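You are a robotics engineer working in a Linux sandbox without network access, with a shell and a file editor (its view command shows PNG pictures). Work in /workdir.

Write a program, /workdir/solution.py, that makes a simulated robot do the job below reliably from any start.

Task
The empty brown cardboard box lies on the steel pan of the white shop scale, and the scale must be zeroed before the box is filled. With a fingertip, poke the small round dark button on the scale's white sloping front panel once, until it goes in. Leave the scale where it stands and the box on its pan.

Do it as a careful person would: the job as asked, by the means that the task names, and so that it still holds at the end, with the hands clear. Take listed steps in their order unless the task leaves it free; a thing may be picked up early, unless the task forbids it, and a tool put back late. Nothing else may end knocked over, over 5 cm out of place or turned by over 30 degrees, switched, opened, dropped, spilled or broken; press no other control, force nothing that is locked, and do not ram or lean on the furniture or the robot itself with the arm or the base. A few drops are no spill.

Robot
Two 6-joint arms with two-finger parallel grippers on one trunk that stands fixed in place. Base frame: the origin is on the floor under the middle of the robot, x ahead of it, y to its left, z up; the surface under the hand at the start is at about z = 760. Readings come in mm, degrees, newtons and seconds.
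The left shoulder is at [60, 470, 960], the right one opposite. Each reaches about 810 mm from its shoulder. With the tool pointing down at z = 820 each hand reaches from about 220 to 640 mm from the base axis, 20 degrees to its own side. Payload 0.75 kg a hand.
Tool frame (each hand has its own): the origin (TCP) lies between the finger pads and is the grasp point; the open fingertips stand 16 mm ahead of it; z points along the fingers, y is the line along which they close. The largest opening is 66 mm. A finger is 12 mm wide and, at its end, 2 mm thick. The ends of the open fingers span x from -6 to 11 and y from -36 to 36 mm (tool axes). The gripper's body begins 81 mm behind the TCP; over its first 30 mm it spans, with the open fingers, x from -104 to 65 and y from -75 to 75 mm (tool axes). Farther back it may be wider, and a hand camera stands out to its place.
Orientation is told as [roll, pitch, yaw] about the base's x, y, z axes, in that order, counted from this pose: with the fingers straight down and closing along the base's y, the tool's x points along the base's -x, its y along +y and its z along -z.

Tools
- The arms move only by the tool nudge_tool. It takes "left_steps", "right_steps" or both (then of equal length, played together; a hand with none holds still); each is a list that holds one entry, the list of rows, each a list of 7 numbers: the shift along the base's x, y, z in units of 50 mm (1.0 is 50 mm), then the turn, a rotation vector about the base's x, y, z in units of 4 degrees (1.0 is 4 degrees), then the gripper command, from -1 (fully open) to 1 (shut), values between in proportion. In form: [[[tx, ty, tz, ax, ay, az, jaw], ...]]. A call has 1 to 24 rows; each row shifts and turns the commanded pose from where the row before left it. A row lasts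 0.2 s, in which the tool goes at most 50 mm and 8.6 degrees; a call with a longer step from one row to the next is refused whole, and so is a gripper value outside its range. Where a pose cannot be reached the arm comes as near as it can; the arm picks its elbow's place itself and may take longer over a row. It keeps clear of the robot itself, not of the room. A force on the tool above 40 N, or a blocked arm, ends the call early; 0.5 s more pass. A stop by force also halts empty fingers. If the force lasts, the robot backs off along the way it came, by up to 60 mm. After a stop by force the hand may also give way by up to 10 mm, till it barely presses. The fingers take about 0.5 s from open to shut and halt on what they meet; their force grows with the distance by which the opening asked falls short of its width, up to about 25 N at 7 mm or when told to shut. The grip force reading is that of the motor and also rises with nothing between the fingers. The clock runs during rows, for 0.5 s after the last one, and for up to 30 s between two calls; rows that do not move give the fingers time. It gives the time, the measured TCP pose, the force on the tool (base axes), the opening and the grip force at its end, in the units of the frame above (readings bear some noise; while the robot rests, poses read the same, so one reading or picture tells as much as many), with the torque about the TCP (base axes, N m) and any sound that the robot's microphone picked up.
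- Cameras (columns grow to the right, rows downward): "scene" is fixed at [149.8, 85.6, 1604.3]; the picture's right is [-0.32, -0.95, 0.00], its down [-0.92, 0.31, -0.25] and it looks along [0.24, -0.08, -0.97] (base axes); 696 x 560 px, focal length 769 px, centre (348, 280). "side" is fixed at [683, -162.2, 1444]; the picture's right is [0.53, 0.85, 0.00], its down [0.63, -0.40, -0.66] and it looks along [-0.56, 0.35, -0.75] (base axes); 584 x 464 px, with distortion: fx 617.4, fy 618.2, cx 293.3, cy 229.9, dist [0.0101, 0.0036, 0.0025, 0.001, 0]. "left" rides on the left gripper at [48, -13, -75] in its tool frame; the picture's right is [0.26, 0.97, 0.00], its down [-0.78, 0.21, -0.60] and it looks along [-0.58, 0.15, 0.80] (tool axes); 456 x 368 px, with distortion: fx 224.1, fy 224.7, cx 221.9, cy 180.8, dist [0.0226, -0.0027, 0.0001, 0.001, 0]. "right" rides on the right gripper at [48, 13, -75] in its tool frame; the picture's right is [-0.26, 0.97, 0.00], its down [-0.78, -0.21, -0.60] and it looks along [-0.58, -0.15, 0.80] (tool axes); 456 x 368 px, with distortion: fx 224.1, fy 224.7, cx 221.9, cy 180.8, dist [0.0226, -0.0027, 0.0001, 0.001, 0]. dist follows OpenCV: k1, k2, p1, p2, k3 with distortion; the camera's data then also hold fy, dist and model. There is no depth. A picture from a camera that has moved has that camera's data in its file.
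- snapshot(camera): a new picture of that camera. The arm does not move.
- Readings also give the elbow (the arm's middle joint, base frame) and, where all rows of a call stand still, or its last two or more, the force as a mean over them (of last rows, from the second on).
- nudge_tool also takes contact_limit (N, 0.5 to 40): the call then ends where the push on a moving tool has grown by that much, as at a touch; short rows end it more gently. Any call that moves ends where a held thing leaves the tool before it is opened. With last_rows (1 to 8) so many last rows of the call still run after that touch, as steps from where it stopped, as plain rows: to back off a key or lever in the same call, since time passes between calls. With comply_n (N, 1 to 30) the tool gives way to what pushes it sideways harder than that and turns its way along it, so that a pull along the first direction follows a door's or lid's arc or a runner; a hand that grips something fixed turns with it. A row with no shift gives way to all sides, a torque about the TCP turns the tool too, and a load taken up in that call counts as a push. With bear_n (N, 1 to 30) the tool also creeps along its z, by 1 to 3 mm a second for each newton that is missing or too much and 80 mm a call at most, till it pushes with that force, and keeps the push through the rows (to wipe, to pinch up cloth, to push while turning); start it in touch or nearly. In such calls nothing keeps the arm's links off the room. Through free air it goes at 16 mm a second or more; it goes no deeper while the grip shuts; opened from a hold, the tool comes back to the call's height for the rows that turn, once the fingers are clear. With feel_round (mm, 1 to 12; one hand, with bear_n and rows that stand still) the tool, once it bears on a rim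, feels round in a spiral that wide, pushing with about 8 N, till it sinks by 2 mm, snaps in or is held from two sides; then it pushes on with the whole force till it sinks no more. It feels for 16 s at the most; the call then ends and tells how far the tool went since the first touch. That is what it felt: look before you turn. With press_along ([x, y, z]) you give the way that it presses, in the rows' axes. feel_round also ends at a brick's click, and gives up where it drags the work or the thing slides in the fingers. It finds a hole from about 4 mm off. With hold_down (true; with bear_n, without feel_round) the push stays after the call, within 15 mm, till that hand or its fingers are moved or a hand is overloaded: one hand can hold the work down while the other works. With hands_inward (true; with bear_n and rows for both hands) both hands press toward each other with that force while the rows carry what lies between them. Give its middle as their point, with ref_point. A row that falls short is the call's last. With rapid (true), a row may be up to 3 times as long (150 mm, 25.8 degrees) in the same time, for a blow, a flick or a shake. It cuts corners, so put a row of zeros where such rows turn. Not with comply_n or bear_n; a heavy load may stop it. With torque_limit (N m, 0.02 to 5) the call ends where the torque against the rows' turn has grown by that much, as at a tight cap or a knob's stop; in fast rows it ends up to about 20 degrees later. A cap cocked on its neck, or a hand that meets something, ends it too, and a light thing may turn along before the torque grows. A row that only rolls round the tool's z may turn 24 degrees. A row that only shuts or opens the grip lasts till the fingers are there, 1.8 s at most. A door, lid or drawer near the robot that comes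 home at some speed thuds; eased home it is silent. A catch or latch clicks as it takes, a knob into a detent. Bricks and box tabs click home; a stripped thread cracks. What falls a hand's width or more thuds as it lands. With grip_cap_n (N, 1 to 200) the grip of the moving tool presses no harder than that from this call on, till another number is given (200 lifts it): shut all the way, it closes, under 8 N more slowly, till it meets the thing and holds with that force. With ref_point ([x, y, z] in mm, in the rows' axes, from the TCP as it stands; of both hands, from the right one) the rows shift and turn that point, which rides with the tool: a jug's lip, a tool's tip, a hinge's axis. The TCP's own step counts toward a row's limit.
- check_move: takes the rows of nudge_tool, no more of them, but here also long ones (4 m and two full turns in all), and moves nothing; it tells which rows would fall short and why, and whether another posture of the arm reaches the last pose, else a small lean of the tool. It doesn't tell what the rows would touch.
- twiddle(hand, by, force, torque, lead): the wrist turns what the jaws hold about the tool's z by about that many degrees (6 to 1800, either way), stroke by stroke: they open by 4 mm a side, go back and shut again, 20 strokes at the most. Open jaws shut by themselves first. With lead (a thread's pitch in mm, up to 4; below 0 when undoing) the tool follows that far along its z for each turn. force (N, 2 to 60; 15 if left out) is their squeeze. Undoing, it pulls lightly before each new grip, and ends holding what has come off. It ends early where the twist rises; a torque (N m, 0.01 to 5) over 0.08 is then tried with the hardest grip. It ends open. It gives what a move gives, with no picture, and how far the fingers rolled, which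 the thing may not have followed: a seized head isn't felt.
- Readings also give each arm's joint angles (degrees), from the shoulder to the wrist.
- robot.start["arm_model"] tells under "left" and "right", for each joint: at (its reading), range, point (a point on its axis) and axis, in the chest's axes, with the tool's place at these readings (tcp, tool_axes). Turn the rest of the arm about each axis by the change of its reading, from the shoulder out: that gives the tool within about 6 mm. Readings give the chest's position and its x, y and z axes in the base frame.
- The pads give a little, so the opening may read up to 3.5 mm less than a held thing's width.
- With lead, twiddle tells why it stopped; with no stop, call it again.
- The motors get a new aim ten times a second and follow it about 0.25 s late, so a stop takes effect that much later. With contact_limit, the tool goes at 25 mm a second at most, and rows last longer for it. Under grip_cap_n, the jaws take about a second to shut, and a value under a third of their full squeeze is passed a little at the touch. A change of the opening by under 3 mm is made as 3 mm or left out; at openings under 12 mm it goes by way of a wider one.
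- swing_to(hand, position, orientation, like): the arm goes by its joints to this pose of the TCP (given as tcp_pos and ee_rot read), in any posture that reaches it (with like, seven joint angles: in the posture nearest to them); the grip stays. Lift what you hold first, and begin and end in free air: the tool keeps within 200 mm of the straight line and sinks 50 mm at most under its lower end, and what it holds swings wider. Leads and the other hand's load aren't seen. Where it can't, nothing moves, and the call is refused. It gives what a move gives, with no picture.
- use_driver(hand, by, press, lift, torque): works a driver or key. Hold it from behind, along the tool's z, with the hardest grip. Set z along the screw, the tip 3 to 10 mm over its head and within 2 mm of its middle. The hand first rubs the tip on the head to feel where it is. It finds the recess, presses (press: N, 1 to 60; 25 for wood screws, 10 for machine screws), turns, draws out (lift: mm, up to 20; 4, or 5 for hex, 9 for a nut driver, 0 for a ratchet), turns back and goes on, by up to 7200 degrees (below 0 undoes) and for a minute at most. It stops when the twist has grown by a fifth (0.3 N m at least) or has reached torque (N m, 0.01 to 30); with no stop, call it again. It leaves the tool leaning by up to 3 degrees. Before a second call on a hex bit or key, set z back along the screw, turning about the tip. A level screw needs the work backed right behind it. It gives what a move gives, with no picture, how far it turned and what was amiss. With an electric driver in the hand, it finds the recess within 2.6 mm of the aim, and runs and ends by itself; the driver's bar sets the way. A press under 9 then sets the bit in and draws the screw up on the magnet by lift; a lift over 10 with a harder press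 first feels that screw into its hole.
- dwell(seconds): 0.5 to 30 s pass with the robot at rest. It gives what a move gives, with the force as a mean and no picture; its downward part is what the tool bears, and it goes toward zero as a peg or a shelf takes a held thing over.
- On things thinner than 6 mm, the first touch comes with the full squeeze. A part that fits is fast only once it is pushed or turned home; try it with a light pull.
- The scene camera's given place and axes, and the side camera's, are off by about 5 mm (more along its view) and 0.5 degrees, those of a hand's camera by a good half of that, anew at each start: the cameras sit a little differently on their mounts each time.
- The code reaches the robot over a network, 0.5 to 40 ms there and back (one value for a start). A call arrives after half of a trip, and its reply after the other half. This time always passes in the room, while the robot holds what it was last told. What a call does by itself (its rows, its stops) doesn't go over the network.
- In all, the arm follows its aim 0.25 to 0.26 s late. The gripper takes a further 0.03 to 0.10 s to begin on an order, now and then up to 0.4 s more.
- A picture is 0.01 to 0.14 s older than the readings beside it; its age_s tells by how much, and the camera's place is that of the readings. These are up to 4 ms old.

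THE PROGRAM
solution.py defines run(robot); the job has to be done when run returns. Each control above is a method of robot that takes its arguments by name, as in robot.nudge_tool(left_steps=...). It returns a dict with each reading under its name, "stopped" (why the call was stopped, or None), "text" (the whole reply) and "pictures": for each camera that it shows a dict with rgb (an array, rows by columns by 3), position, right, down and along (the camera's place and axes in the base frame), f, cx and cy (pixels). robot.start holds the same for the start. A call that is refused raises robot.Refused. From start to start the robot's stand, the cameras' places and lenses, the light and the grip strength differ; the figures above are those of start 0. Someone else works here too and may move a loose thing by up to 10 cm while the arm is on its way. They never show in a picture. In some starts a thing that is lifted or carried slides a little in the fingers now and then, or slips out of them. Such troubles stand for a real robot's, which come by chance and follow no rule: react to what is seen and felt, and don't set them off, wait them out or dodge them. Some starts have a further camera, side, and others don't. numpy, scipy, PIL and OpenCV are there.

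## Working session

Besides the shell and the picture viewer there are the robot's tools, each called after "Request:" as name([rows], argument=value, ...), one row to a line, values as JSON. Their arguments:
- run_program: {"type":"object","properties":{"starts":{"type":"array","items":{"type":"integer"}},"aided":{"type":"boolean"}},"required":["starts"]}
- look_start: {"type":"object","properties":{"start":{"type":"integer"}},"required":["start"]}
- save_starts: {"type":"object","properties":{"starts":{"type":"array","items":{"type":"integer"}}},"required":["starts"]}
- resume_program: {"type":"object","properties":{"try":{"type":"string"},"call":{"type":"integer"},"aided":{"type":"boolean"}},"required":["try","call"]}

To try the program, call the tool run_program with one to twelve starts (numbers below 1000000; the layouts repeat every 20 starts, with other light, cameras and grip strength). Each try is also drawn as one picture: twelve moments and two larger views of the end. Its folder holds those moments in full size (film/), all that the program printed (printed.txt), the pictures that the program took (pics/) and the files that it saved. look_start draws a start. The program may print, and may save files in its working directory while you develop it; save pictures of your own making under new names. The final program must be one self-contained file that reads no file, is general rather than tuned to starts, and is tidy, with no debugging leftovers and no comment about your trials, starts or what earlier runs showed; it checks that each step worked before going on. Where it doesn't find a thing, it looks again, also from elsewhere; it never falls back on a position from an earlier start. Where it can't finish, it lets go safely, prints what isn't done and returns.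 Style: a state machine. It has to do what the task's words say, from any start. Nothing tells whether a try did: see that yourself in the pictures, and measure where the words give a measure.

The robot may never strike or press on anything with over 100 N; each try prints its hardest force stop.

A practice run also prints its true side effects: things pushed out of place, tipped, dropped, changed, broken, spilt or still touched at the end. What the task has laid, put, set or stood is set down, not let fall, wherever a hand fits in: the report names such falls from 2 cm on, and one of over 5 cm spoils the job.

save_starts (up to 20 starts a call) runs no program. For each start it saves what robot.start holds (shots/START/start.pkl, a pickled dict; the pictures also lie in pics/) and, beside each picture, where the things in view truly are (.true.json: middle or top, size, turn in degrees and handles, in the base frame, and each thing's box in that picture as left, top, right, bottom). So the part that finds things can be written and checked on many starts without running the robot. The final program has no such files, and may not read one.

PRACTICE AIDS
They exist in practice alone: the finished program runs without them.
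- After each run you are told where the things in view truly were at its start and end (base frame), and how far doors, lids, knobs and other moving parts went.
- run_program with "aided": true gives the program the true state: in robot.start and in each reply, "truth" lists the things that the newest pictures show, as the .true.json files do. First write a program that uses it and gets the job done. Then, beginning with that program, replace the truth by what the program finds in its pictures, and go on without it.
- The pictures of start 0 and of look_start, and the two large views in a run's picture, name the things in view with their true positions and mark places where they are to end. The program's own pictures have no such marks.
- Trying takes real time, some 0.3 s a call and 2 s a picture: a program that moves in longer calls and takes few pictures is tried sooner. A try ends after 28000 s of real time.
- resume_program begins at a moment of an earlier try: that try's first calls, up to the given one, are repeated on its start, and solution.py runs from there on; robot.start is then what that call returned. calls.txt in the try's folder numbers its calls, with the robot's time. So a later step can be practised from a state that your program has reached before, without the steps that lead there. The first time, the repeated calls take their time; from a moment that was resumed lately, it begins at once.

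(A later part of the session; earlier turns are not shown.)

Request:
run_program(starts=[15,3,10])

```text
start 15: the program ran to its end; ended at 25 s after 27 calls; force stops 0; side effects: none; picture: runs/007_start15/film.png
truly, at the start (base frame, mm): shop scale tare button middle [466.0, 20.0, 824.0], slid to -0.0 (shut 0.0, open 2.0); box lid middle [640.0, 84.0, 913.0], turned to -0.0 degrees (shut 0.0, open 98.0); shop scale middle [620.0, 80.0, 970.0], turned -90.0 degrees; order box middle [640.0, 80.0, 894.0], turned -90.0 degrees; box lid middle [469.0, -444.0, 936.0], turned to -0.0 degrees (shut 0.0, open 98.0); box lid middle [470.0, -453.0, 1001.0], turned to -0.0 degrees (shut 0.0, open 98.0); takeaway box middle [462.0, -434.0, 1111.0], turned 176.0 degrees; box lid middle [470.0, -453.0, 872.0], turned to -0.0 degrees (shut 0.0, open 98.0); box lid middle [466.0, -434.0, 1129.0], turned to -0.0 degrees (shut 0.0, open 98.0); box lid middle [468.0, -458.0, 1065.0], turned to -0.0 degrees (shut 0.0, open 98.0); takeaway box middle [466.0, -453.0, 853.0], turned 178.0 degrees; box lid middle [472.0, -446.0, 808.0], turned to -0.0 degrees (shut 0.0, open 98.0); box lid middle [467.0, -427.0, 1194.0], turned to -0.0 degrees (shut 0.0, open 98.0); takeaway box middle [468.0, -446.0, 789.0], turned 176.0 degrees
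truly, at the end (base frame, mm): shop scale tare button middle [466.0, 20.0, 824.0], slid to -0.0 (shut 0.0, open 2.0); box lid middle [466.0, -434.0, 1129.0], turned to -0.0 degrees (shut 0.0, open 98.0); takeaway box middle [462.0, -434.0, 1111.0], turned 176.0 degrees; box lid middle [467.0, -427.0, 1194.0], turned to -0.0 degrees (shut 0.0, open 98.0); box lid middle [468.0, -458.0, 1065.0], turned to -0.0 degrees (shut 0.0, open 98.0); box lid middle [470.0, -453.0, 1001.0], turned to -0.0 degrees (shut 0.0, open 98.0); box lid middle [469.0, -444.0, 936.0], turned to -0.0 degrees (shut 0.0, open 98.0); box lid middle [470.0, -453.0, 872.0], turned to -0.0 degrees (shut 0.0, open 98.0)
truly, parts that move: shop scale tare button slides from 0 (shut) to 2 (open) mm: -0 at the start, -0 to 2 on the way, -0 at the end; box lid turns from 0 (shut) to 98 (open) degrees: -0 at the start, -0 to -0 on the way, -0 at the end; box lid turns from 0 (shut) to 98 (open) degrees: -0 at the start, -0 to -0 on the way, -0 at the end; box lid turns from 0 (shut) to 98 (open) degrees: -0 at the start, -0 to -0 on the way, -0 at the end; box lid turns from 0 (shut) to 98 (open) degrees: -0 at the start, -0 to -0 on the way, -0 at the end; box lid turns from 0 (shut) to 98 (open) degrees: -0 at the start, -0 to -0 on the way, -0 at the end; box lid turns from 0 (shut) to 98 (open) degrees: -0 at the start, -0 to -0 on the way, -0 at the end; box lid turns from 0 (shut) to 98 (open) degrees: -0 at the start, -0 to -0 on the way, -0 at the end
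Done: the button was poked and the display reads 0.
left head 0.5 tip [ 0.  -1.6 15.1] btn [457.7   3.1 834.1] [-4.5, -3.0, 81.7] F-8 [-0.2, 1.7, 59.5] F-7 [-2.3, -1.4, 41.1] F-9 [-1.1, 0.3, 24.8] F-10 [-0.5, 0.1, 13.2] F-10 [-0.6, 0.1, 9.3] F-11 [-0.6, 0.2, 6.1] F-9 [-0.8, 0.1, 2.1] F-11 [-1.3, -0.5, -2.3] F-11 [0.1, 0.9, -4.8] F-13* [0.2, 0.9, -5.4] F-13*

start 3: the program ran to its end; ended at 23 s after 25 calls; force stops 0; side effects: none; picture: runs/007_start3/film.png
truly, at the start (base frame, mm): shop scale tare button middle [416.0, 20.0, 824.0], slid to -0.0 (shut 0.0, open 2.0); box lid middle [590.0, 84.0, 913.0], turned to -0.0 degrees (shut 0.0, open 98.0); order box middle [590.0, 81.0, 894.0], turned -90.0 degrees; shop scale middle [570.0, 80.0, 970.0], turned -90.0 degrees; box lid middle [416.0, -434.0, 1129.0], turned to -0.0 degrees (shut 0.0, open 98.0); box lid middle [418.0, -427.0, 1194.0], turned to -0.0 degrees (shut 0.0, open 98.0); box lid middle [418.0, -458.0, 1065.0], turned to -0.0 degrees (shut 0.0, open 98.0); box lid middle [421.0, -453.0, 1001.0], turned to -0.0 degrees (shut 0.0, open 98.0); takeaway box middle [415.0, -458.0, 1046.0], turned 177.0 degrees; box lid middle [419.0, -444.0, 936.0], turned to -0.0 degrees (shut 0.0, open 98.0); lid right corner tab middle [583.0, 318.0, 763.0], turned to 0.0 degrees (shut 85.0, open 0.0); lid right corner tab middle [577.0, 323.0, 761.0], turned to 0.0 degrees (shut 85.0, open 0.0); box lid middle [420.0, -453.0, 872.0], turned to -0.0 degrees (shut 0.0, open 98.0); box lid middle [422.0, -446.0, 808.0], turned to -0.0 degrees (shut 0.0, open 98.0)
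truly, at the end (base frame, mm): shop scale tare button middle [416.0, 20.0, 824.0], slid to -0.0 (shut 0.0, open 2.0); box lid middle [416.0, -434.0, 1129.0], turned to -0.0 degrees (shut 0.0, open 98.0); box lid middle [418.0, -427.0, 1194.0], turned to -0.0 degrees (shut 0.0, open 98.0); box lid middle [418.0, -458.0, 1065.0], turned to -0.0 degrees (shut 0.0, open 98.0); box lid middle [421.0, -453.0, 1001.0], turned to -0.0 degrees (shut 0.0, open 98.0); box lid middle [419.0, -444.0, 936.0], turned to -0.0 degrees (shut 0.0, open 98.0); box lid middle [420.0, -453.0, 872.0], turned to -0.0 degrees (shut 0.0, open 98.0); box lid middle [590.0, 84.0, 913.0], turned to -0.0 degrees (shut 0.0, open 98.0); box lid middle [422.0, -446.0, 808.0], turned to -0.0 degrees (shut 0.0, open 98.0); order box middle [590.0, 80.0, 894.0], turned -90.0 degrees
truly, parts that move: shop scale tare button slides from 0 (shut) to 2 (open) mm: -0 at the start, -0 to 2 on the way, -0 at the end; box lid turns from 0 (shut) to 98 (open) degrees: -0 at the start, -0 to -0 on the way, -0 at the end; box lid turns from 0 (shut) to 98 (open) degrees: -0 at the start, -0 to -0 on the way, -0 at the end; box lid turns from 0 (shut) to 98 (open) degrees: -0 at the start, -0 to -0 on the way, -0 at the end; box lid turns from 0 (shut) to 98 (open) degrees: -0 at the start, -0 to -0 on the way, -0 at the end; box lid turns from 0 (shut) to 98 (open) degrees: -0 at the start, -0 to -0 on the way, -0 at the end; box lid turns from 0 (shut) to 98 (open) degrees: -0 at the start, -0 to -0 on the way, -0 at the end; lid right corner tab turns from 85 (shut) to 0 (open) degrees: 0 at the start, 0 to 0 on the way, 0 at the end
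Done: the button was poked and the display reads 0.
left head -0.5 tip [ 4.4 -1.6 17. ] btn [421.9  29.5 818. ] [-5.0, -1.9, 83.8] F-9 [-0.6, -0.5, 58.8] F-8 [-0.4, -0.0, 42.0] F-9 [-0.7, 0.5, 24.1] F-10 [-0.7, 0.8, 14.3] F-11 [-1.3, 0.7, 10.7] F-11 [-0.9, 0.8, 6.8] F-11 [-0.6, 1.5, 3.7] F-12* [0.1, 2.3, 3.1] F-15*

start 10: the program ran to its end; ended at 27 s after 27 calls; force stops 0; side effects: none; picture: runs/007_start10/film.png
truly, at the start (base frame, mm): shop scale tare button middle [516.0, 20.0, 824.0], slid to -0.0 (shut 0.0, open 2.0); box lid middle [519.0, -444.0, 936.0], turned to -0.0 degrees (shut 0.0, open 98.0); box lid middle [521.0, -453.0, 1001.0], turned to -0.0 degrees (shut 0.0, open 98.0); takeaway box middle [513.0, -434.0, 1111.0], turned 176.0 degrees; box lid middle [516.0, -434.0, 1129.0], turned to -0.0 degrees (shut 0.0, open 98.0); box lid middle [518.0, -458.0, 1065.0], turned to -0.0 degrees (shut 0.0, open 98.0); takeaway box middle [515.0, -458.0, 1046.0], turned 177.0 degrees; takeaway box middle [514.0, -427.0, 1175.0], turned 177.0 degrees; box lid middle [518.0, -427.0, 1194.0], turned to -0.0 degrees (shut 0.0, open 98.0); box lid middle [520.0, -453.0, 872.0], turned to -0.0 degrees (shut 0.0, open 98.0); box lid middle [690.0, 84.0, 913.0], turned to -0.0 degrees (shut 0.0, open 98.0); order box middle [690.0, 81.0, 894.0], turned -90.0 degrees; box lid middle [522.0, -446.0, 808.0], turned to -0.0 degrees (shut 0.0, open 98.0); shop scale middle [670.0, 80.0, 970.0], turned -90.0 degrees
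truly, at the end (base frame, mm): shop scale tare button middle [516.0, 20.0, 824.0], slid to -0.0 (shut 0.0, open 2.0); box lid middle [516.0, -434.0, 1129.0], turned to -0.0 degrees (shut 0.0, open 98.0); box lid middle [518.0, -427.0, 1194.0], turned to -0.0 degrees (shut 0.0, open 98.0); takeaway box middle [513.0, -434.0, 1111.0], turned 176.0 degrees; takeaway box middle [514.0, -427.0, 1175.0], turned 177.0 degrees; box lid middle [518.0, -458.0, 1065.0], turned to -0.0 degrees (shut 0.0, open 98.0); box lid middle [521.0, -453.0, 1001.0], turned to -0.0 degrees (shut 0.0, open 98.0); takeaway box middle [515.0, -458.0, 1046.0], turned 177.0 degrees; box lid middle [519.0, -444.0, 936.0], turned to -0.0 degrees (shut 0.0, open 98.0)
truly, parts that move: shop scale tare button slides from 0 (shut) to 2 (open) mm: -0 at the start, -0 to 2 on the way, -0 at the end; box lid turns from 0 (shut) to 98 (open) degrees: -0 at the start, -0 to -0 on the way, -0 at the end; box lid turns from 0 (shut) to 98 (open) degrees: -0 at the start, -0 to -0 on the way, -0 at the end; box lid turns from 0 (shut) to 98 (open) degrees: -0 at the start, -0 to -0 on the way, -0 at the end; box lid turns from 0 (shut) to 98 (open) degrees: -0 at the start, -0 to -0 on the way, -0 at the end; box lid turns from 0 (shut) to 98 (open) degrees: -0 at the start, -0 to -0 on the way, -0 at the end; box lid turns from 0 (shut) to 98 (open) degrees: -0 at the start, -0 to -0 on the way, -0 at the end; box lid turns from 0 (shut) to 98 (open) degrees: -0 at the start, -0 to -0 on the way, -0 at the end
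Done: the button was poked and the display reads 0.
left head 0.5 tip [ 4.7 -3.7 17.3] btn [509.8  15.3 824.8] [-5.8, -0.8, 80.8] F-9 [-0.9, -0.5, 57.5] F-10 [-2.2, 0.1, 43.1] F-11 [-0.6, -1.8, 25.5] F-12 [-0.3, 0.5, 13.4] F-14 [-0.6, -0.8, 8.7] F-13 [-1.8, 0.2, 4.2] F-13 [-0.3, 0.8, 1.3] F-12 [-1.0, 0.2, -2.3] F-15 [0.6, 1.3, -4.1] F-15* [2.2, 2.8, -4.7] F-17*
```

```bash
cd /workdir && ls && cat final.py && cat devtail.py && cat m4.py
```

```text
devtail.py
final.py
m2.py
m3.py
m4.py
mont.py
pics
runs
shots
solution.py
start0
summ.py
t1.py
t2.py
t3.py
v
vis.py
"""Zero the shop scale by poking its tare button once with the shut fingertips.

A fixed camera gives the button's rough place. The hand's camera, which sees button and
fingertips in one picture, guides the approach. The fingertips then advance in small steps
until the button clicks, and the scale's display is read to confirm the zero.
Lengths are in mm, angles in degrees, forces in N.
"""
from enum import Enum, auto

import cv2
import numpy as np
from scipy.ndimage import gaussian_filter, gaussian_filter1d, map_coordinates
from scipy.spatial.transform import Rotation

# The robot
FINGERS_DOWN = np.diag([-1.0, 1.0, -1.0])
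UP = np.array([0.0, 0.0, 1.0])
OPEN, SHUT = -1.0, 1.0
TIP = np.array([2.5, 0.0, 16.0])          # middle of the shut fingertips, tool frame
TIP_CORNER = np.array([8.5, 0.0, 16.0])   # their corner that faces the hand's camera
REST = np.array([200.0, 180.0, 1080.0])   # left hand drawn back over the robot's own deck
SEARCH_POSTS = ((300, 170, 1030), (300, 30, 1030), (390, 60, 1030), (380, 170, 1030))
BENCH_Z = 760.0

# The scale
BUTTON_RADIUS = 9.0
PANEL_SLOPE = 31.0

# The poke
LEANS = ((20, 0), (0, 0), (30, 6), (38, 12))   # turn away from the shoulder, added tilt
SIGHT_GAP = 160.0
LOOKS = ((80.0, 30.0), (58.0, 12.0), (42.0, 10.0))   # gap, and how far off the last look may be
CLOSING_GAPS = (25.0, 13.0, 10.0, 7.0)
POKE_STEP = 4.0
MAX_PUSH = 12.0
MAX_DEPTH = 18.0
MAX_ATTEMPTS = 5
DISPLAY_POSTS = ((-20, 40, 55), (-20, 40, 55), (30, 70, 60), (-70, 0, 60))   # ahead, aside, tilt

SPOKES = np.linspace(0, 2 * np.pi, 48, endpoint=False)


def unit(v):
    return v / np.linalg.norm(v, axis=-1, keepdims=True)


def tool_axes(azimuth, tilt):
    """Axes (as columns) of a tool tilted from straight down toward that azimuth."""
    return Rotation.from_euler("yz", [-tilt, azimuth], degrees=True).as_matrix() @ FINGERS_DOWN


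# ---------------------------------------------------------------- seeing

class View:
    """A picture with its camera model."""

    def __init__(self, picture):
        self.rgb = np.asarray(picture["rgb"], np.float32)
        self.gray = self.rgb.mean(axis=2)
        self.origin = np.asarray(picture["position"], float)
        self.axes = np.array([picture[k] for k in ("right", "down", "along")], float)
        self.f = float(picture["f"])
        self.matrix = np.array([[self.f, 0, picture["cx"]],
                                [0, picture.get("fy", self.f), picture["cy"]],
                                [0, 0, 1]], float)
        self.dist = np.asarray(picture.get("dist", np.zeros(5)), float)

    def rays(self, pixels):
        """Unit vectors, in base axes, through these pixels."""
        pixels = np.asarray(pixels, float).reshape(-1, 1, 2)
        flat = cv2.undistortPoints(pixels, self.matrix, self.dist).reshape(-1, 2)
        return unit(np.c_[flat, np.ones(len(flat))] @ self.axes)

    def project(self, points):
        """Pixels at which these base-frame points show."""
        local = (points.reshape(-1, 3) - self.origin) @ self.axes.T
        pixels, _ = cv2.projectPoints(local, np.zeros(3), np.zeros(3), self.matrix, self.dist)
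        return pixels.reshape(*points.shape[:-1], 2)


def sample(image, pixels):
    return map_coordinates(image, [pixels[..., 1], pixels[..., 0]], order=1, mode="nearest")


def ellipse_points(ellipse, scales):
    """Pixels on scaled copies of an ellipse, indexed by spoke and scale."""
    centre, (w, h), angle = ellipse
    c, s = np.cos(np.radians(angle)), np.sin(np.radians(angle))
    rim = np.c_[w / 2 * np.cos(SPOKES), h / 2 * np.sin(SPOKES)] @ [[c, s], [-s, c]]
    return np.asarray(centre) + rim[:, None, :] * np.asarray(scales)[None, :, None]


def ellipse_misfit(ellipse, pixels):
    """Rough distance of pixels from an ellipse."""
    centre, (w, h), angle = ellipse
    c, s = np.cos(np.radians(angle)), np.sin(np.radians(angle))
    local = (pixels - centre) @ [[c, -s], [s, c]] / [w / 2, h / 2]
    return np.abs(np.linalg.norm(local, axis=1) - 1) * (w + h) / 4


def dark_blobs(view, smallest, largest):
    """Ellipses round the compact dark patches that lie on a light ground."""
    smooth = cv2.GaussianBlur(view.gray, (0, 0), 0.7)
    blobs = []
    for level in range(40, 240, 20):
        mask = (smooth < level).astype(np.uint8)
        contours, tree = cv2.findContours(mask, cv2.RETR_CCOMP, cv2.CHAIN_APPROX_NONE)
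        for k, contour in enumerate(contours):
            is_hole = tree[0, k, 3] >= 0
            if is_hole or not 2 * smallest <= len(contour) <= 8 * largest:
                continue
            hull = cv2.convexHull(contour)
            if len(hull) < 6:
                continue
            centre, (w, h), angle = cv2.fitEllipse(hull)
            blob = (centre, (w + 1, h + 1), angle)
            if (smallest <= max(blob[1]) <= largest and min(blob[1]) > 0.35 * max(blob[1])
                    and np.percentile(sample(smooth, ellipse_points(blob, [1.4, 1.7])), 30) > 70):
                blobs.append(blob)
    return blobs


def trace_rim(view, ellipse):
    """Fits an ellipse to the dark-to-light edge near a guess; also gives the share of edge on it."""
    brightness = np.log(view.gray + 5)
    for _ in range(2):
        grid = ellipse_points(ellipse, np.linspace(0.6, 1.5, 46))
        rise = gaussian_filter1d(sample(brightness, grid), 2.0, axis=1, order=1, mode="nearest")
        edge = grid[np.arange(len(SPOKES)), rise.argmax(axis=1)].astype(np.float32)
        for share in (85, 70, 70):
            misfit = ellipse_misfit(ellipse, edge)
            ellipse = cv2.fitEllipse(edge[misfit <= np.percentile(misfit, share)])
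            if not all(2 < size < 200 for size in ellipse[1]):
                return ellipse, 0.0
    return ellipse, np.mean(ellipse_misfit(ellipse, edge) < 0.3 + 0.025 * max(ellipse[1]))


def button_score(view, ellipse, clear):
    """Rates an ellipse as a dark disc with a light mark on white ground; 0 if it is none.

    At least the share `clear` of the ground round it has to be light.
    """
    ring = ellipse_points(ellipse, [1.4, 1.7, 2.0])
    ground = sample(view.gray, ring)
    white = np.median(ground)
    colour = [np.median(sample(view.rgb[..., c], ring)) for c in range(3)]
    dark = np.median(sample(view.gray, ellipse_points(ellipse, [0.7, 0.8, 0.9])))
    mark = np.percentile(sample(view.gray, ellipse_points(ellipse, [0.1, 0.25, 0.4])), 90)
    evenness = np.mean(ground > 0.4 * white + 0.6 * dark)
    if (evenness > clear and white > 100 and min(colour) > 0.8 * max(colour)
            and dark < 0.65 * white and mark - dark > 0.2 * white):
        return evenness + (mark - dark) / white
    return 0.0


def disc_centre(view, ellipse):
    """The button's place in the base frame, from its direction and its apparent width."""
    ray = view.rays(ellipse[0])[0]
    side = unit(np.cross(ray, view.axes[1]))
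    rim = view.rays(ellipse_points(ellipse, [1.0]))
    head_on = view.f * np.c_[rim @ side, rim @ np.cross(ray, side)] / (rim @ ray)[:, None]
    lost_to_blur = 0.4
    width = max(cv2.fitEllipse(head_on.astype(np.float32))[1]) + lost_to_blur
    return view.origin + ray * 2 * BUTTON_RADIUS * view.f / width


def best_button(view, guesses, clear, plausible):
    """The plausible place that looks most like the button, or None."""
    best, best_score = None, 0.0
    for guess in guesses:
        ellipse, roundness = trace_rim(view, guess)
        if roundness < clear - 0.05:
            continue
        score = roundness * button_score(view, ellipse, clear)
        if score > best_score:
            place = disc_centre(view, ellipse)
            if plausible(place):
                best, best_score = place, score
    return best


def find_button(view, nearest, farthest):
    """Searches the whole picture for the button, on a panel low over the bench."""
    width = 2 * BUTTON_RADIUS * view.f
    blobs = dark_blobs(view, width / farthest, width / nearest)
    return best_button(view, blobs, 0.93, lambda place: 0 < place[2] - BENCH_Z < 150)


def track_button(view, expected, within):
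    """Finds the button close to where it is expected, even with the fingertips next to it."""
    width = 2 * BUTTON_RADIUS * view.f / np.linalg.norm(expected - view.origin)
    guesses = [(view.project(expected), (width, width), 0.0)] + dark_blobs(view, 0.7 * width, 1.4 * width)
    return best_button(view, guesses, 0.7, lambda place: np.linalg.norm(place - expected) < within)


def panel_heading(view, button, last_row=np.inf):
    """Azimuth from the scale's front to its back: square to the long level edges near the button."""
    span = np.arange(-120.0, 120.0, 1.5)
    x, y = np.meshgrid(span, span, indexing="ij")
    pixels = view.project(button + np.stack([x, y, 0 * x], axis=-1))
    height, width = view.gray.shape
    shown = np.all((pixels > 5) & (pixels < [width - 5, min(height, last_row) - 5]), axis=-1)
    dx, dy = np.gradient(gaussian_filter(sample(view.gray, pixels), 1.5))
    angle = (np.degrees(np.arctan2(dy, dx)) + 90) % 180 - 90
    votes, bins = np.histogram(angle, 80, (-40, 40), weights=(dx ** 2 + dy ** 2) * shown)
    return bins[gaussian_filter1d(votes, 1.5).argmax()] + 0.5 if votes.any() else 0.0


def tip_shift(view, tcp, axes):
    """How far the shut fingertips show from where the camera's data put them (tool axes), or None.

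    Against the white panel their outline is a roof, whose two slopes meet at the tip's corner.
    """
    corner = tcp + axes @ TIP_CORNER
    col, row = np.round(view.project(corner)).astype(int)
    half = int(0.12 * view.f)
    patch = cv2.GaussianBlur(view.gray, (0, 0), 0.7)[row - half:row + half + 1, col - half:col + half + 1]
    finger, ground = np.percentile(patch[-1], 25), np.median(patch[:half // 2])
    if ground < 2 * finger:
        return None
    light = patch > (finger + ground) / 2
    outline = len(patch) - 0.5 - light[::-1].argmax(axis=0)
    middle = np.arange(half // 3, len(outline) - half // 3)
    peak = middle[gaussian_filter1d(outline, 2)[middle].argmin()]
    slopes = []
    for side in (-1, 1):
        cols = peak + side * np.arange(3, 15)
        cols = cols[(cols >= 0) & (cols < len(outline))]
        line = np.polyfit(cols, outline[cols], 1)
        if not 0.25 < side * line[0] < 1.1 or np.abs(np.polyval(line, cols) - outline[cols]).max() > 1.2:
            return None
        slopes.append(line)
    x = (slopes[1][1] - slopes[0][1]) / (slopes[0][0] - slopes[1][0])
    ray = view.rays([col - half + x, row - half + np.polyval(slopes[0], x)])[0]
    return axes.T @ (view.origin + ray * np.linalg.norm(corner - view.origin) - corner)


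def display_text(view):
    """An upright, enlarged picture of the green figures on the scale's display, or None."""
    red, green, blue = np.moveaxis(view.rgb, 2, 0)
    kernel = np.ones((13, 13), np.uint8)
    ground = cv2.morphologyEx(green, cv2.MORPH_OPEN, kernel)
    glow = gaussian_filter(green - np.maximum(red, blue), 2.5)
    strokes = (ground < 90) & (green - ground > 90) & (glow > 12)
    if not strokes.any():
        return None
    _, groups = cv2.connectedComponents(cv2.dilate(strokes.astype(np.uint8), kernel))
    rows, cols = np.nonzero(strokes & (groups == np.bincount(groups[strokes]).argmax()))
    if len(rows) < 25:
        return None
    ray = view.rays([cols.mean(), rows.mean()])[0]
    right = unit(np.cross(ray, UP))
    down = np.cross(ray, right)
    rays = view.rays(np.c_[cols, rows])
    margin, step = 3 / view.f, 0.25 / view.f
    u, v = np.meshgrid(*(np.arange((rays @ a).min() - margin, (rays @ a).max() + margin, step)
                         for a in (right, down)))
    return sample(view.gray, view.project(view.origin + ray + u[..., None] * right + v[..., None] * down))


def shows_zero(view):
    """True if the display has a lone 0 before its unit, False for more figures, None if unreadable."""
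    text = display_text(view)
    if text is None:
        return None
    ink = text > np.mean(np.percentile(text, [10, 98]))
    count, labels, stats, _ = cv2.connectedComponentsWithStats(ink.astype(np.uint8))
    glyphs = [k for k in range(1, count) if stats[k, cv2.CC_STAT_HEIGHT] > 0.35 * len(text)]
    if len(glyphs) < 2:
        return None
    glyphs.sort(key=lambda k: stats[k, cv2.CC_STAT_LEFT])
    rows, cols = np.nonzero(np.isin(labels, glyphs[:-1]))
    figures = text[rows.min():rows.max() + 1, cols.min():cols.max() + 1]
    height, width = figures.shape
    if width > height:
        return False
    if width < 0.4 * height:
        return None
    waist = figures[int(0.35 * height):int(0.65 * height)]
    third = width // 3
    sides = np.minimum(waist[:, :third].max(axis=1), waist[:, -third:].max(axis=1))
    hollow = waist[:, third:-third].min(axis=1)
    return True if np.all(hollow < 0.85 * sides) else None


# ---------------------------------------------------------------- moving

class Arm:
    """One arm, with the pose it is commanded to (aim) and the pose it is read at."""

    def __init__(self, robot, name):
        self.robot, self.name = robot, name
        self.side = 1 if name == "left" else -1
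        self.read(robot.start)
        self.aim, self.aim_axes = self.position, self.axes

    def read(self, reply):
        self.position = np.array(reply[self.name + "_tcp_pos"], float)
        turn = Rotation.from_euler("xyz", reply[self.name + "_ee_rot"], degrees=True)
        self.axes = turn.as_matrix() @ FINGERS_DOWN
        self.force = np.array(reply[self.name + "_force"], float)
        self.opening = reply[self.name + "_opening"]

    def steps(self, position, axes, jaw, stride):
        shift = position - self.aim
        turn = Rotation.from_matrix(axes @ self.aim_axes.T).as_rotvec(degrees=True)
        count = int(np.clip(np.ceil(max(np.linalg.norm(shift) / stride, np.linalg.norm(turn) / 6)), 1, 24))
        row = [float(v) for v in (*shift / count / 50, *turn / count / 4, jaw)]
        return {self.name + "_steps": [[row] * count]}

    def reaches(self, position, axes):
        return "fall short" not in self.robot.check_move(**self.steps(position, axes, OPEN, 40))["text"]

    def move(self, position, axes, jaw, stride=35):
        """Moves in a straight line, at most `stride` a row, and gives the reply."""
        reply = self.robot.nudge_tool(**self.steps(position, axes, jaw, stride))
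        self.read(reply)
        if reply["stopped"]:
            self.aim, self.aim_axes = self.position, self.axes
        else:
            self.aim, self.aim_axes = position, axes
        return reply

    def rest(self):
        """Draws the open hand back; tells whether it got there."""
        place = REST * [1, self.side, 1]
        for _ in range(3):
            if np.linalg.norm(self.position - place) > 30:
                self.move(place, FINGERS_DOWN, OPEN)
        return np.linalg.norm(self.position - place) <= 30


# ---------------------------------------------------------------- the job

class State(Enum):
    PARK = auto()
    SURVEY = auto()
    SEARCH = auto()
    PLAN = auto()
    SIGHT = auto()
    AIM = auto()
    POKE = auto()
    WITHDRAW = auto()
    CONFIRM = auto()
    LEAVE = auto()
    END = auto()


class TareJob:
    """Each state has a method of its name, which acts, checks and gives the next state."""

    def __init__(self, robot):
        self.robot = robot
        self.arms = [Arm(robot, "left"), Arm(robot, "right")]
        self.attempts = 0
        self.arm = None           # the arm that pokes
        self.axes = None          # its tool's axes for the poke
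        self.button = None        # the button's place as last seen
        self.heading = 0.0
        self.tip = TIP
        self.lead = np.zeros(3)   # how far the command has to run ahead of the soft arm
        self.close_in = False     # the fingertips are near the panel
        self.poked = False        # a poke was made and its result is still to be read
        self.clicked = False
        self.zeroed = False
        self.trouble = None

    def run(self):
        state = State.PARK
        while state is not State.END:
            try:
                state = getattr(self, state.name.lower())()
            except self.robot.Refused as refusal:
                self.trouble = f"a move was refused ({refusal})"
                state = State.END if state is State.LEAVE else State.LEAVE
        if self.zeroed:
            print("Done: the button was poked and the display reads 0.")
        elif self.clicked:
            print(f"The button clicked, but the zero is not confirmed: {self.trouble}.")
        else:
            print(f"Not done, the scale is not zeroed: {self.trouble}.")

    # Helpers

    def look(self, camera):
        return View(self.robot.snapshot(camera=camera)["pictures"][camera])

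    def fail(self, trouble, then):
        print(f"Attempt {self.attempts}: {trouble}.")
        self.trouble = trouble
        return then

    def standoff(self, gap):
        """The TCP's place when the fingertips stand that far before the button."""
        return self.button - self.axes @ (self.tip + [0, 0, gap])

    def offset(self):
        """Where the button lies from the fingertips, along the axes of the poke."""
        return self.axes.T @ (self.button - self.arm.position - self.arm.axes @ self.tip)

    def advance(self, position, stride):
        """Moves the shut hand, listening for the button; tells whether the move ran to its end."""
        self.close_in = True
        reply = self.arm.move(position, self.axes, SHUT, stride)
        self.clicked |= "click" in str(reply.get("heard"))
        return not reply["stopped"]

    def steer(self, gap, stride):
        """Advances to that gap, and learns from where the arm comes to rest."""
        goal = self.standoff(gap)
        free = self.advance(goal + self.lead, stride)
        self.lead = np.clip(self.lead + 0.7 * (goal - self.arm.position), -12, 12)
        return free

    def back_off(self):
        if self.close_in:
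            self.arm.move(self.arm.position - 120 * self.axes[:, 2], self.axes, SHUT)
            self.close_in = False

    # States

    def park(self):
        """Takes both hands out of the fixed cameras' view of the scale."""
        if self.attempts == MAX_ATTEMPTS:
            return State.LEAVE
        self.attempts += 1
        if not all([arm.rest() for arm in self.arms]):
            return self.fail("a hand could not be drawn back", State.PARK)
        return State.SURVEY

    def survey(self):
        """Looks for the button with the fixed cameras."""
        for camera in ("scene", "side"):
            if camera in self.robot.start["pictures"]:
                view = self.look(camera)
                self.button = find_button(view, 400, 1400)
                if self.button is not None:
                    self.heading = panel_heading(view, self.button)
                    return State.PLAN
        return State.SEARCH

    def search(self):
        """Looks for the button with each hand's camera, from several places."""
        for arm in self.arms:
            for post in SEARCH_POSTS:
                arm.move(np.array(post, float) * [1, arm.side, 1], tool_axes(0, 15), OPEN)
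                view = self.look(arm.name)
                self.button = find_button(view, 120, 500)
                if self.button is not None:
                    fingers_row = view.project(arm.position + arm.axes @ TIP_CORNER)[1] - 0.15 * view.f
                    self.heading = panel_heading(view, self.button, fingers_row)
                    arm.rest()
                    return State.PLAN
            arm.rest()
        return self.fail("no camera shows the button", State.PARK)

    def plan(self):
        """Picks a hand, and a lean of it, with which the whole stroke is in reach."""
        self.tip, self.lead = TIP, np.zeros(3)
        for self.arm in sorted(self.arms, key=lambda arm: -arm.side * self.button[1]):
            for turn, tilt in LEANS:
                self.axes = tool_axes(self.heading - self.arm.side * turn, PANEL_SLOPE + tilt)
                if all(self.arm.reaches(self.standoff(gap), self.axes) for gap in (SIGHT_GAP, -2 * MAX_DEPTH)):
                    return State.SIGHT
        return self.fail("the button is out of reach", State.PARK)

    def sight(self):
        """Finds the button with the hand's own camera, from well above the panel."""
        for aside in (0, 40, -40):
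            self.arm.move(self.standoff(SIGHT_GAP) + aside * self.axes[:, 1], self.axes, OPEN)
            seen = find_button(self.look(self.arm.name), 120, 500)
            if seen is not None:
                self.button = seen
                if np.linalg.norm(self.offset()[:2]) > 70:
                    return self.fail("the button is not where it was first seen", State.PARK)
                return State.AIM
        return self.fail("the hand's camera does not show the button", State.PARK)

    def aim(self):
        """Closes in by stages, measuring button and fingertips anew at each."""
        shifts = []
        for gap, within in LOOKS:
            for farther in (0, 15, 30):
                if not self.steer(gap + farther, gap / 8):
                    return self.fail("the approach was stopped", State.WITHDRAW)
                view = self.look(self.arm.name)
                seen = track_button(view, self.button, within)
                if seen is not None:
                    break
            else:
                return self.fail("the button was lost from view", State.WITHDRAW)
            self.button = seen
            shift = tip_shift(view, self.arm.position, self.arm.axes)
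            if shift is not None:
                shifts.append(shift)
                self.tip = TIP + np.median(shifts, axis=0)
        if not shifts or self.arm.opening > 3:
            return self.fail("the shut fingertips were not seen", State.WITHDRAW)
        return State.POKE

    def poke(self):
        """Lines up just before the button, then pushes straight on until it clicks."""
        self.poked = True
        for gap in CLOSING_GAPS:
            free = self.steer(gap, 3)
            miss = np.linalg.norm(self.offset()[:2])
            if self.clicked or not free or (gap <= CLOSING_GAPS[1] and miss < 2):
                break
        if not self.clicked and (not free or miss > BUTTON_RADIUS / 2):
            return self.fail("the fingertips did not line up with the button", State.WITHDRAW)
        along = self.axes[:, 2]
        friction = self.arm.force
        for _ in range(12):
            push = (friction - self.arm.force) @ along
            if self.clicked or not free or push > MAX_PUSH or self.offset()[2] < -MAX_DEPTH:
                break
            free = self.advance(self.arm.aim + POKE_STEP * along, POKE_STEP / 2)
        if not self.clicked:
            return self.fail("the button gave no click", State.WITHDRAW)
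        if free:
            self.advance(self.arm.aim + POKE_STEP / 2 * along, POKE_STEP)   # right down to its stop
        return State.WITHDRAW

    def withdraw(self):
        """Backs straight off the panel."""
        self.back_off()
        return State.CONFIRM if self.poked else State.PARK

    def confirm(self):
        """Reads the display from above the panel. A button that has clicked is not poked again."""
        self.poked = False
        level = Rotation.from_euler("z", self.heading, degrees=True)
        trouble = "the display could not be read"
        for ahead, aside, tilt in DISPLAY_POSTS:
            post = self.button + level.apply([ahead, aside * self.arm.side, 235])
            axes = tool_axes(self.heading, tilt)
            if not self.arm.reaches(post, axes):
                continue
            self.arm.move(post, axes, OPEN)
            zero = shows_zero(self.look(self.arm.name))
            if zero:
                self.zeroed = True
                return State.LEAVE
            if zero is False:
                trouble = "the display still shows a weight"
        return self.fail(trouble, State.LEAVE if self.clicked else State.PARK)

    def leave(self):
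        """Takes the hands clear of the scale."""
        self.back_off()
        for arm in self.arms:
            if not arm.rest():
                print(f"The {arm.name} hand could not be drawn back.")
        return State.END


def run(robot):
    TareJob(robot).run()


_adv = TareJob.advance
def _advance(self, position, stride):
    was = self.clicked
    ok = _adv(self, position, stride)
    self.dbg = getattr(self, 'dbg', []) + ['%s F%.0f%s' % (np.round(self.offset(), 1).tolist(), self.arm.force @ self.axes[:, 2], '*' if self.clicked else '')]
    if self.clicked and not was:
        self.look(self.arm.name)
    return ok
TareJob.advance = _advance
def run(robot):
    j = TareJob(robot); j.run()
    print(j.arm.name, 'head', j.heading, 'tip', np.round(j.tip, 1), 'btn', np.round(j.button, 1), ' '.join(getattr(j, 'dbg', [])))
import sys,glob,cv2,numpy as np
R=[]
for d in sys.argv[2:]:
    fs=[f for f in sorted(glob.glob(f'runs/{d}/pics/*_left.png')+glob.glob(f'runs/{d}/pics/*_right.png')) if '/000_' not in f][-3:]
    ims=[]
    for k,f in enumerate(fs):
        im=cv2.imread(f)
        im=im[120:300,125:305] if k==2 else (255*(im[80:180,172:272]/255.)**(0.6 if k==1 else 1)).astype(np.uint8)
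        im=cv2.resize(im,(200,200),interpolation=cv2.INTER_CUBIC);cv2.putText(im,d[4:],(3,14),0,0.5,(0,0,255),1);ims.append(im)
    while len(ims)<3: ims.append(np.zeros((200,200,3),np.uint8))
    R.append(np.hstack(ims))
while len(R)%3: R.append(R[0]*0)
cv2.imwrite(sys.argv[1],np.vstack([np.hstack(R[i:i+3]) for i in range(0,len(R),3)]))
```

```bash
cd /workdir && ls runs runs/007_start15 && python3 m4.py v/a.png 007_start15 007_start3 007_start10 && cat runs/007_start*/printed.txt
```

```text
runs:
002_start6
005_start1
005_start10
005_start15
005_start3
005_start8
005_start9
006_start9
007_start10
007_start15
007_start3

runs/007_start15:
calls.txt
film
film.png
pics
printed.txt
solution.py
Done: the button was poked and the display reads 0.
left head 0.5 tip [ 4.7 -3.7 17.3] btn [509.8  15.3 824.8] [-5.8, -0.8, 80.8] F-9 [-0.9, -0.5, 57.5] F-10 [-2.2, 0.1, 43.1] F-11 [-0.6, -1.8, 25.5] F-12 [-0.3, 0.5, 13.4] F-14 [-0.6, -0.8, 8.7] F-13 [-1.8, 0.2, 4.2] F-13 [-0.3, 0.8, 1.3] F-12 [-1.0, 0.2, -2.3] F-15 [0.6, 1.3, -4.1] F-15* [2.2, 2.8, -4.7] F-17*
Done: the button was poked and the display reads 0.
left head 0.5 tip [ 0.  -1.6 15.1] btn [457.7   3.1 834.1] [-4.5, -3.0, 81.7] F-8 [-0.2, 1.7, 59.5] F-7 [-2.3, -1.4, 41.1] F-9 [-1.1, 0.3, 24.8] F-10 [-0.5, 0.1, 13.2] F-10 [-0.6, 0.1, 9.3] F-11 [-0.6, 0.2, 6.1] F-9 [-0.8, 0.1, 2.1] F-11 [-1.3, -0.5, -2.3] F-11 [0.1, 0.9, -4.8] F-13* [0.2, 0.9, -5.4] F-13*
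Done: the button was poked and the display reads 0.
left head -0.5 tip [ 4.4 -1.6 17. ] btn [421.9  29.5 818. ] [-5.0, -1.9, 83.8] F-9 [-0.6, -0.5, 58.8] F-8 [-0.4, -0.0, 42.0] F-9 [-0.7, 0.5, 24.1] F-10 [-0.7, 0.8, 14.3] F-11 [-1.3, 0.7, 10.7] F-11 [-0.9, 0.8, 6.8] F-11 [-0.6, 1.5, 3.7] F-12* [0.1, 2.3, 3.1] F-15*
```

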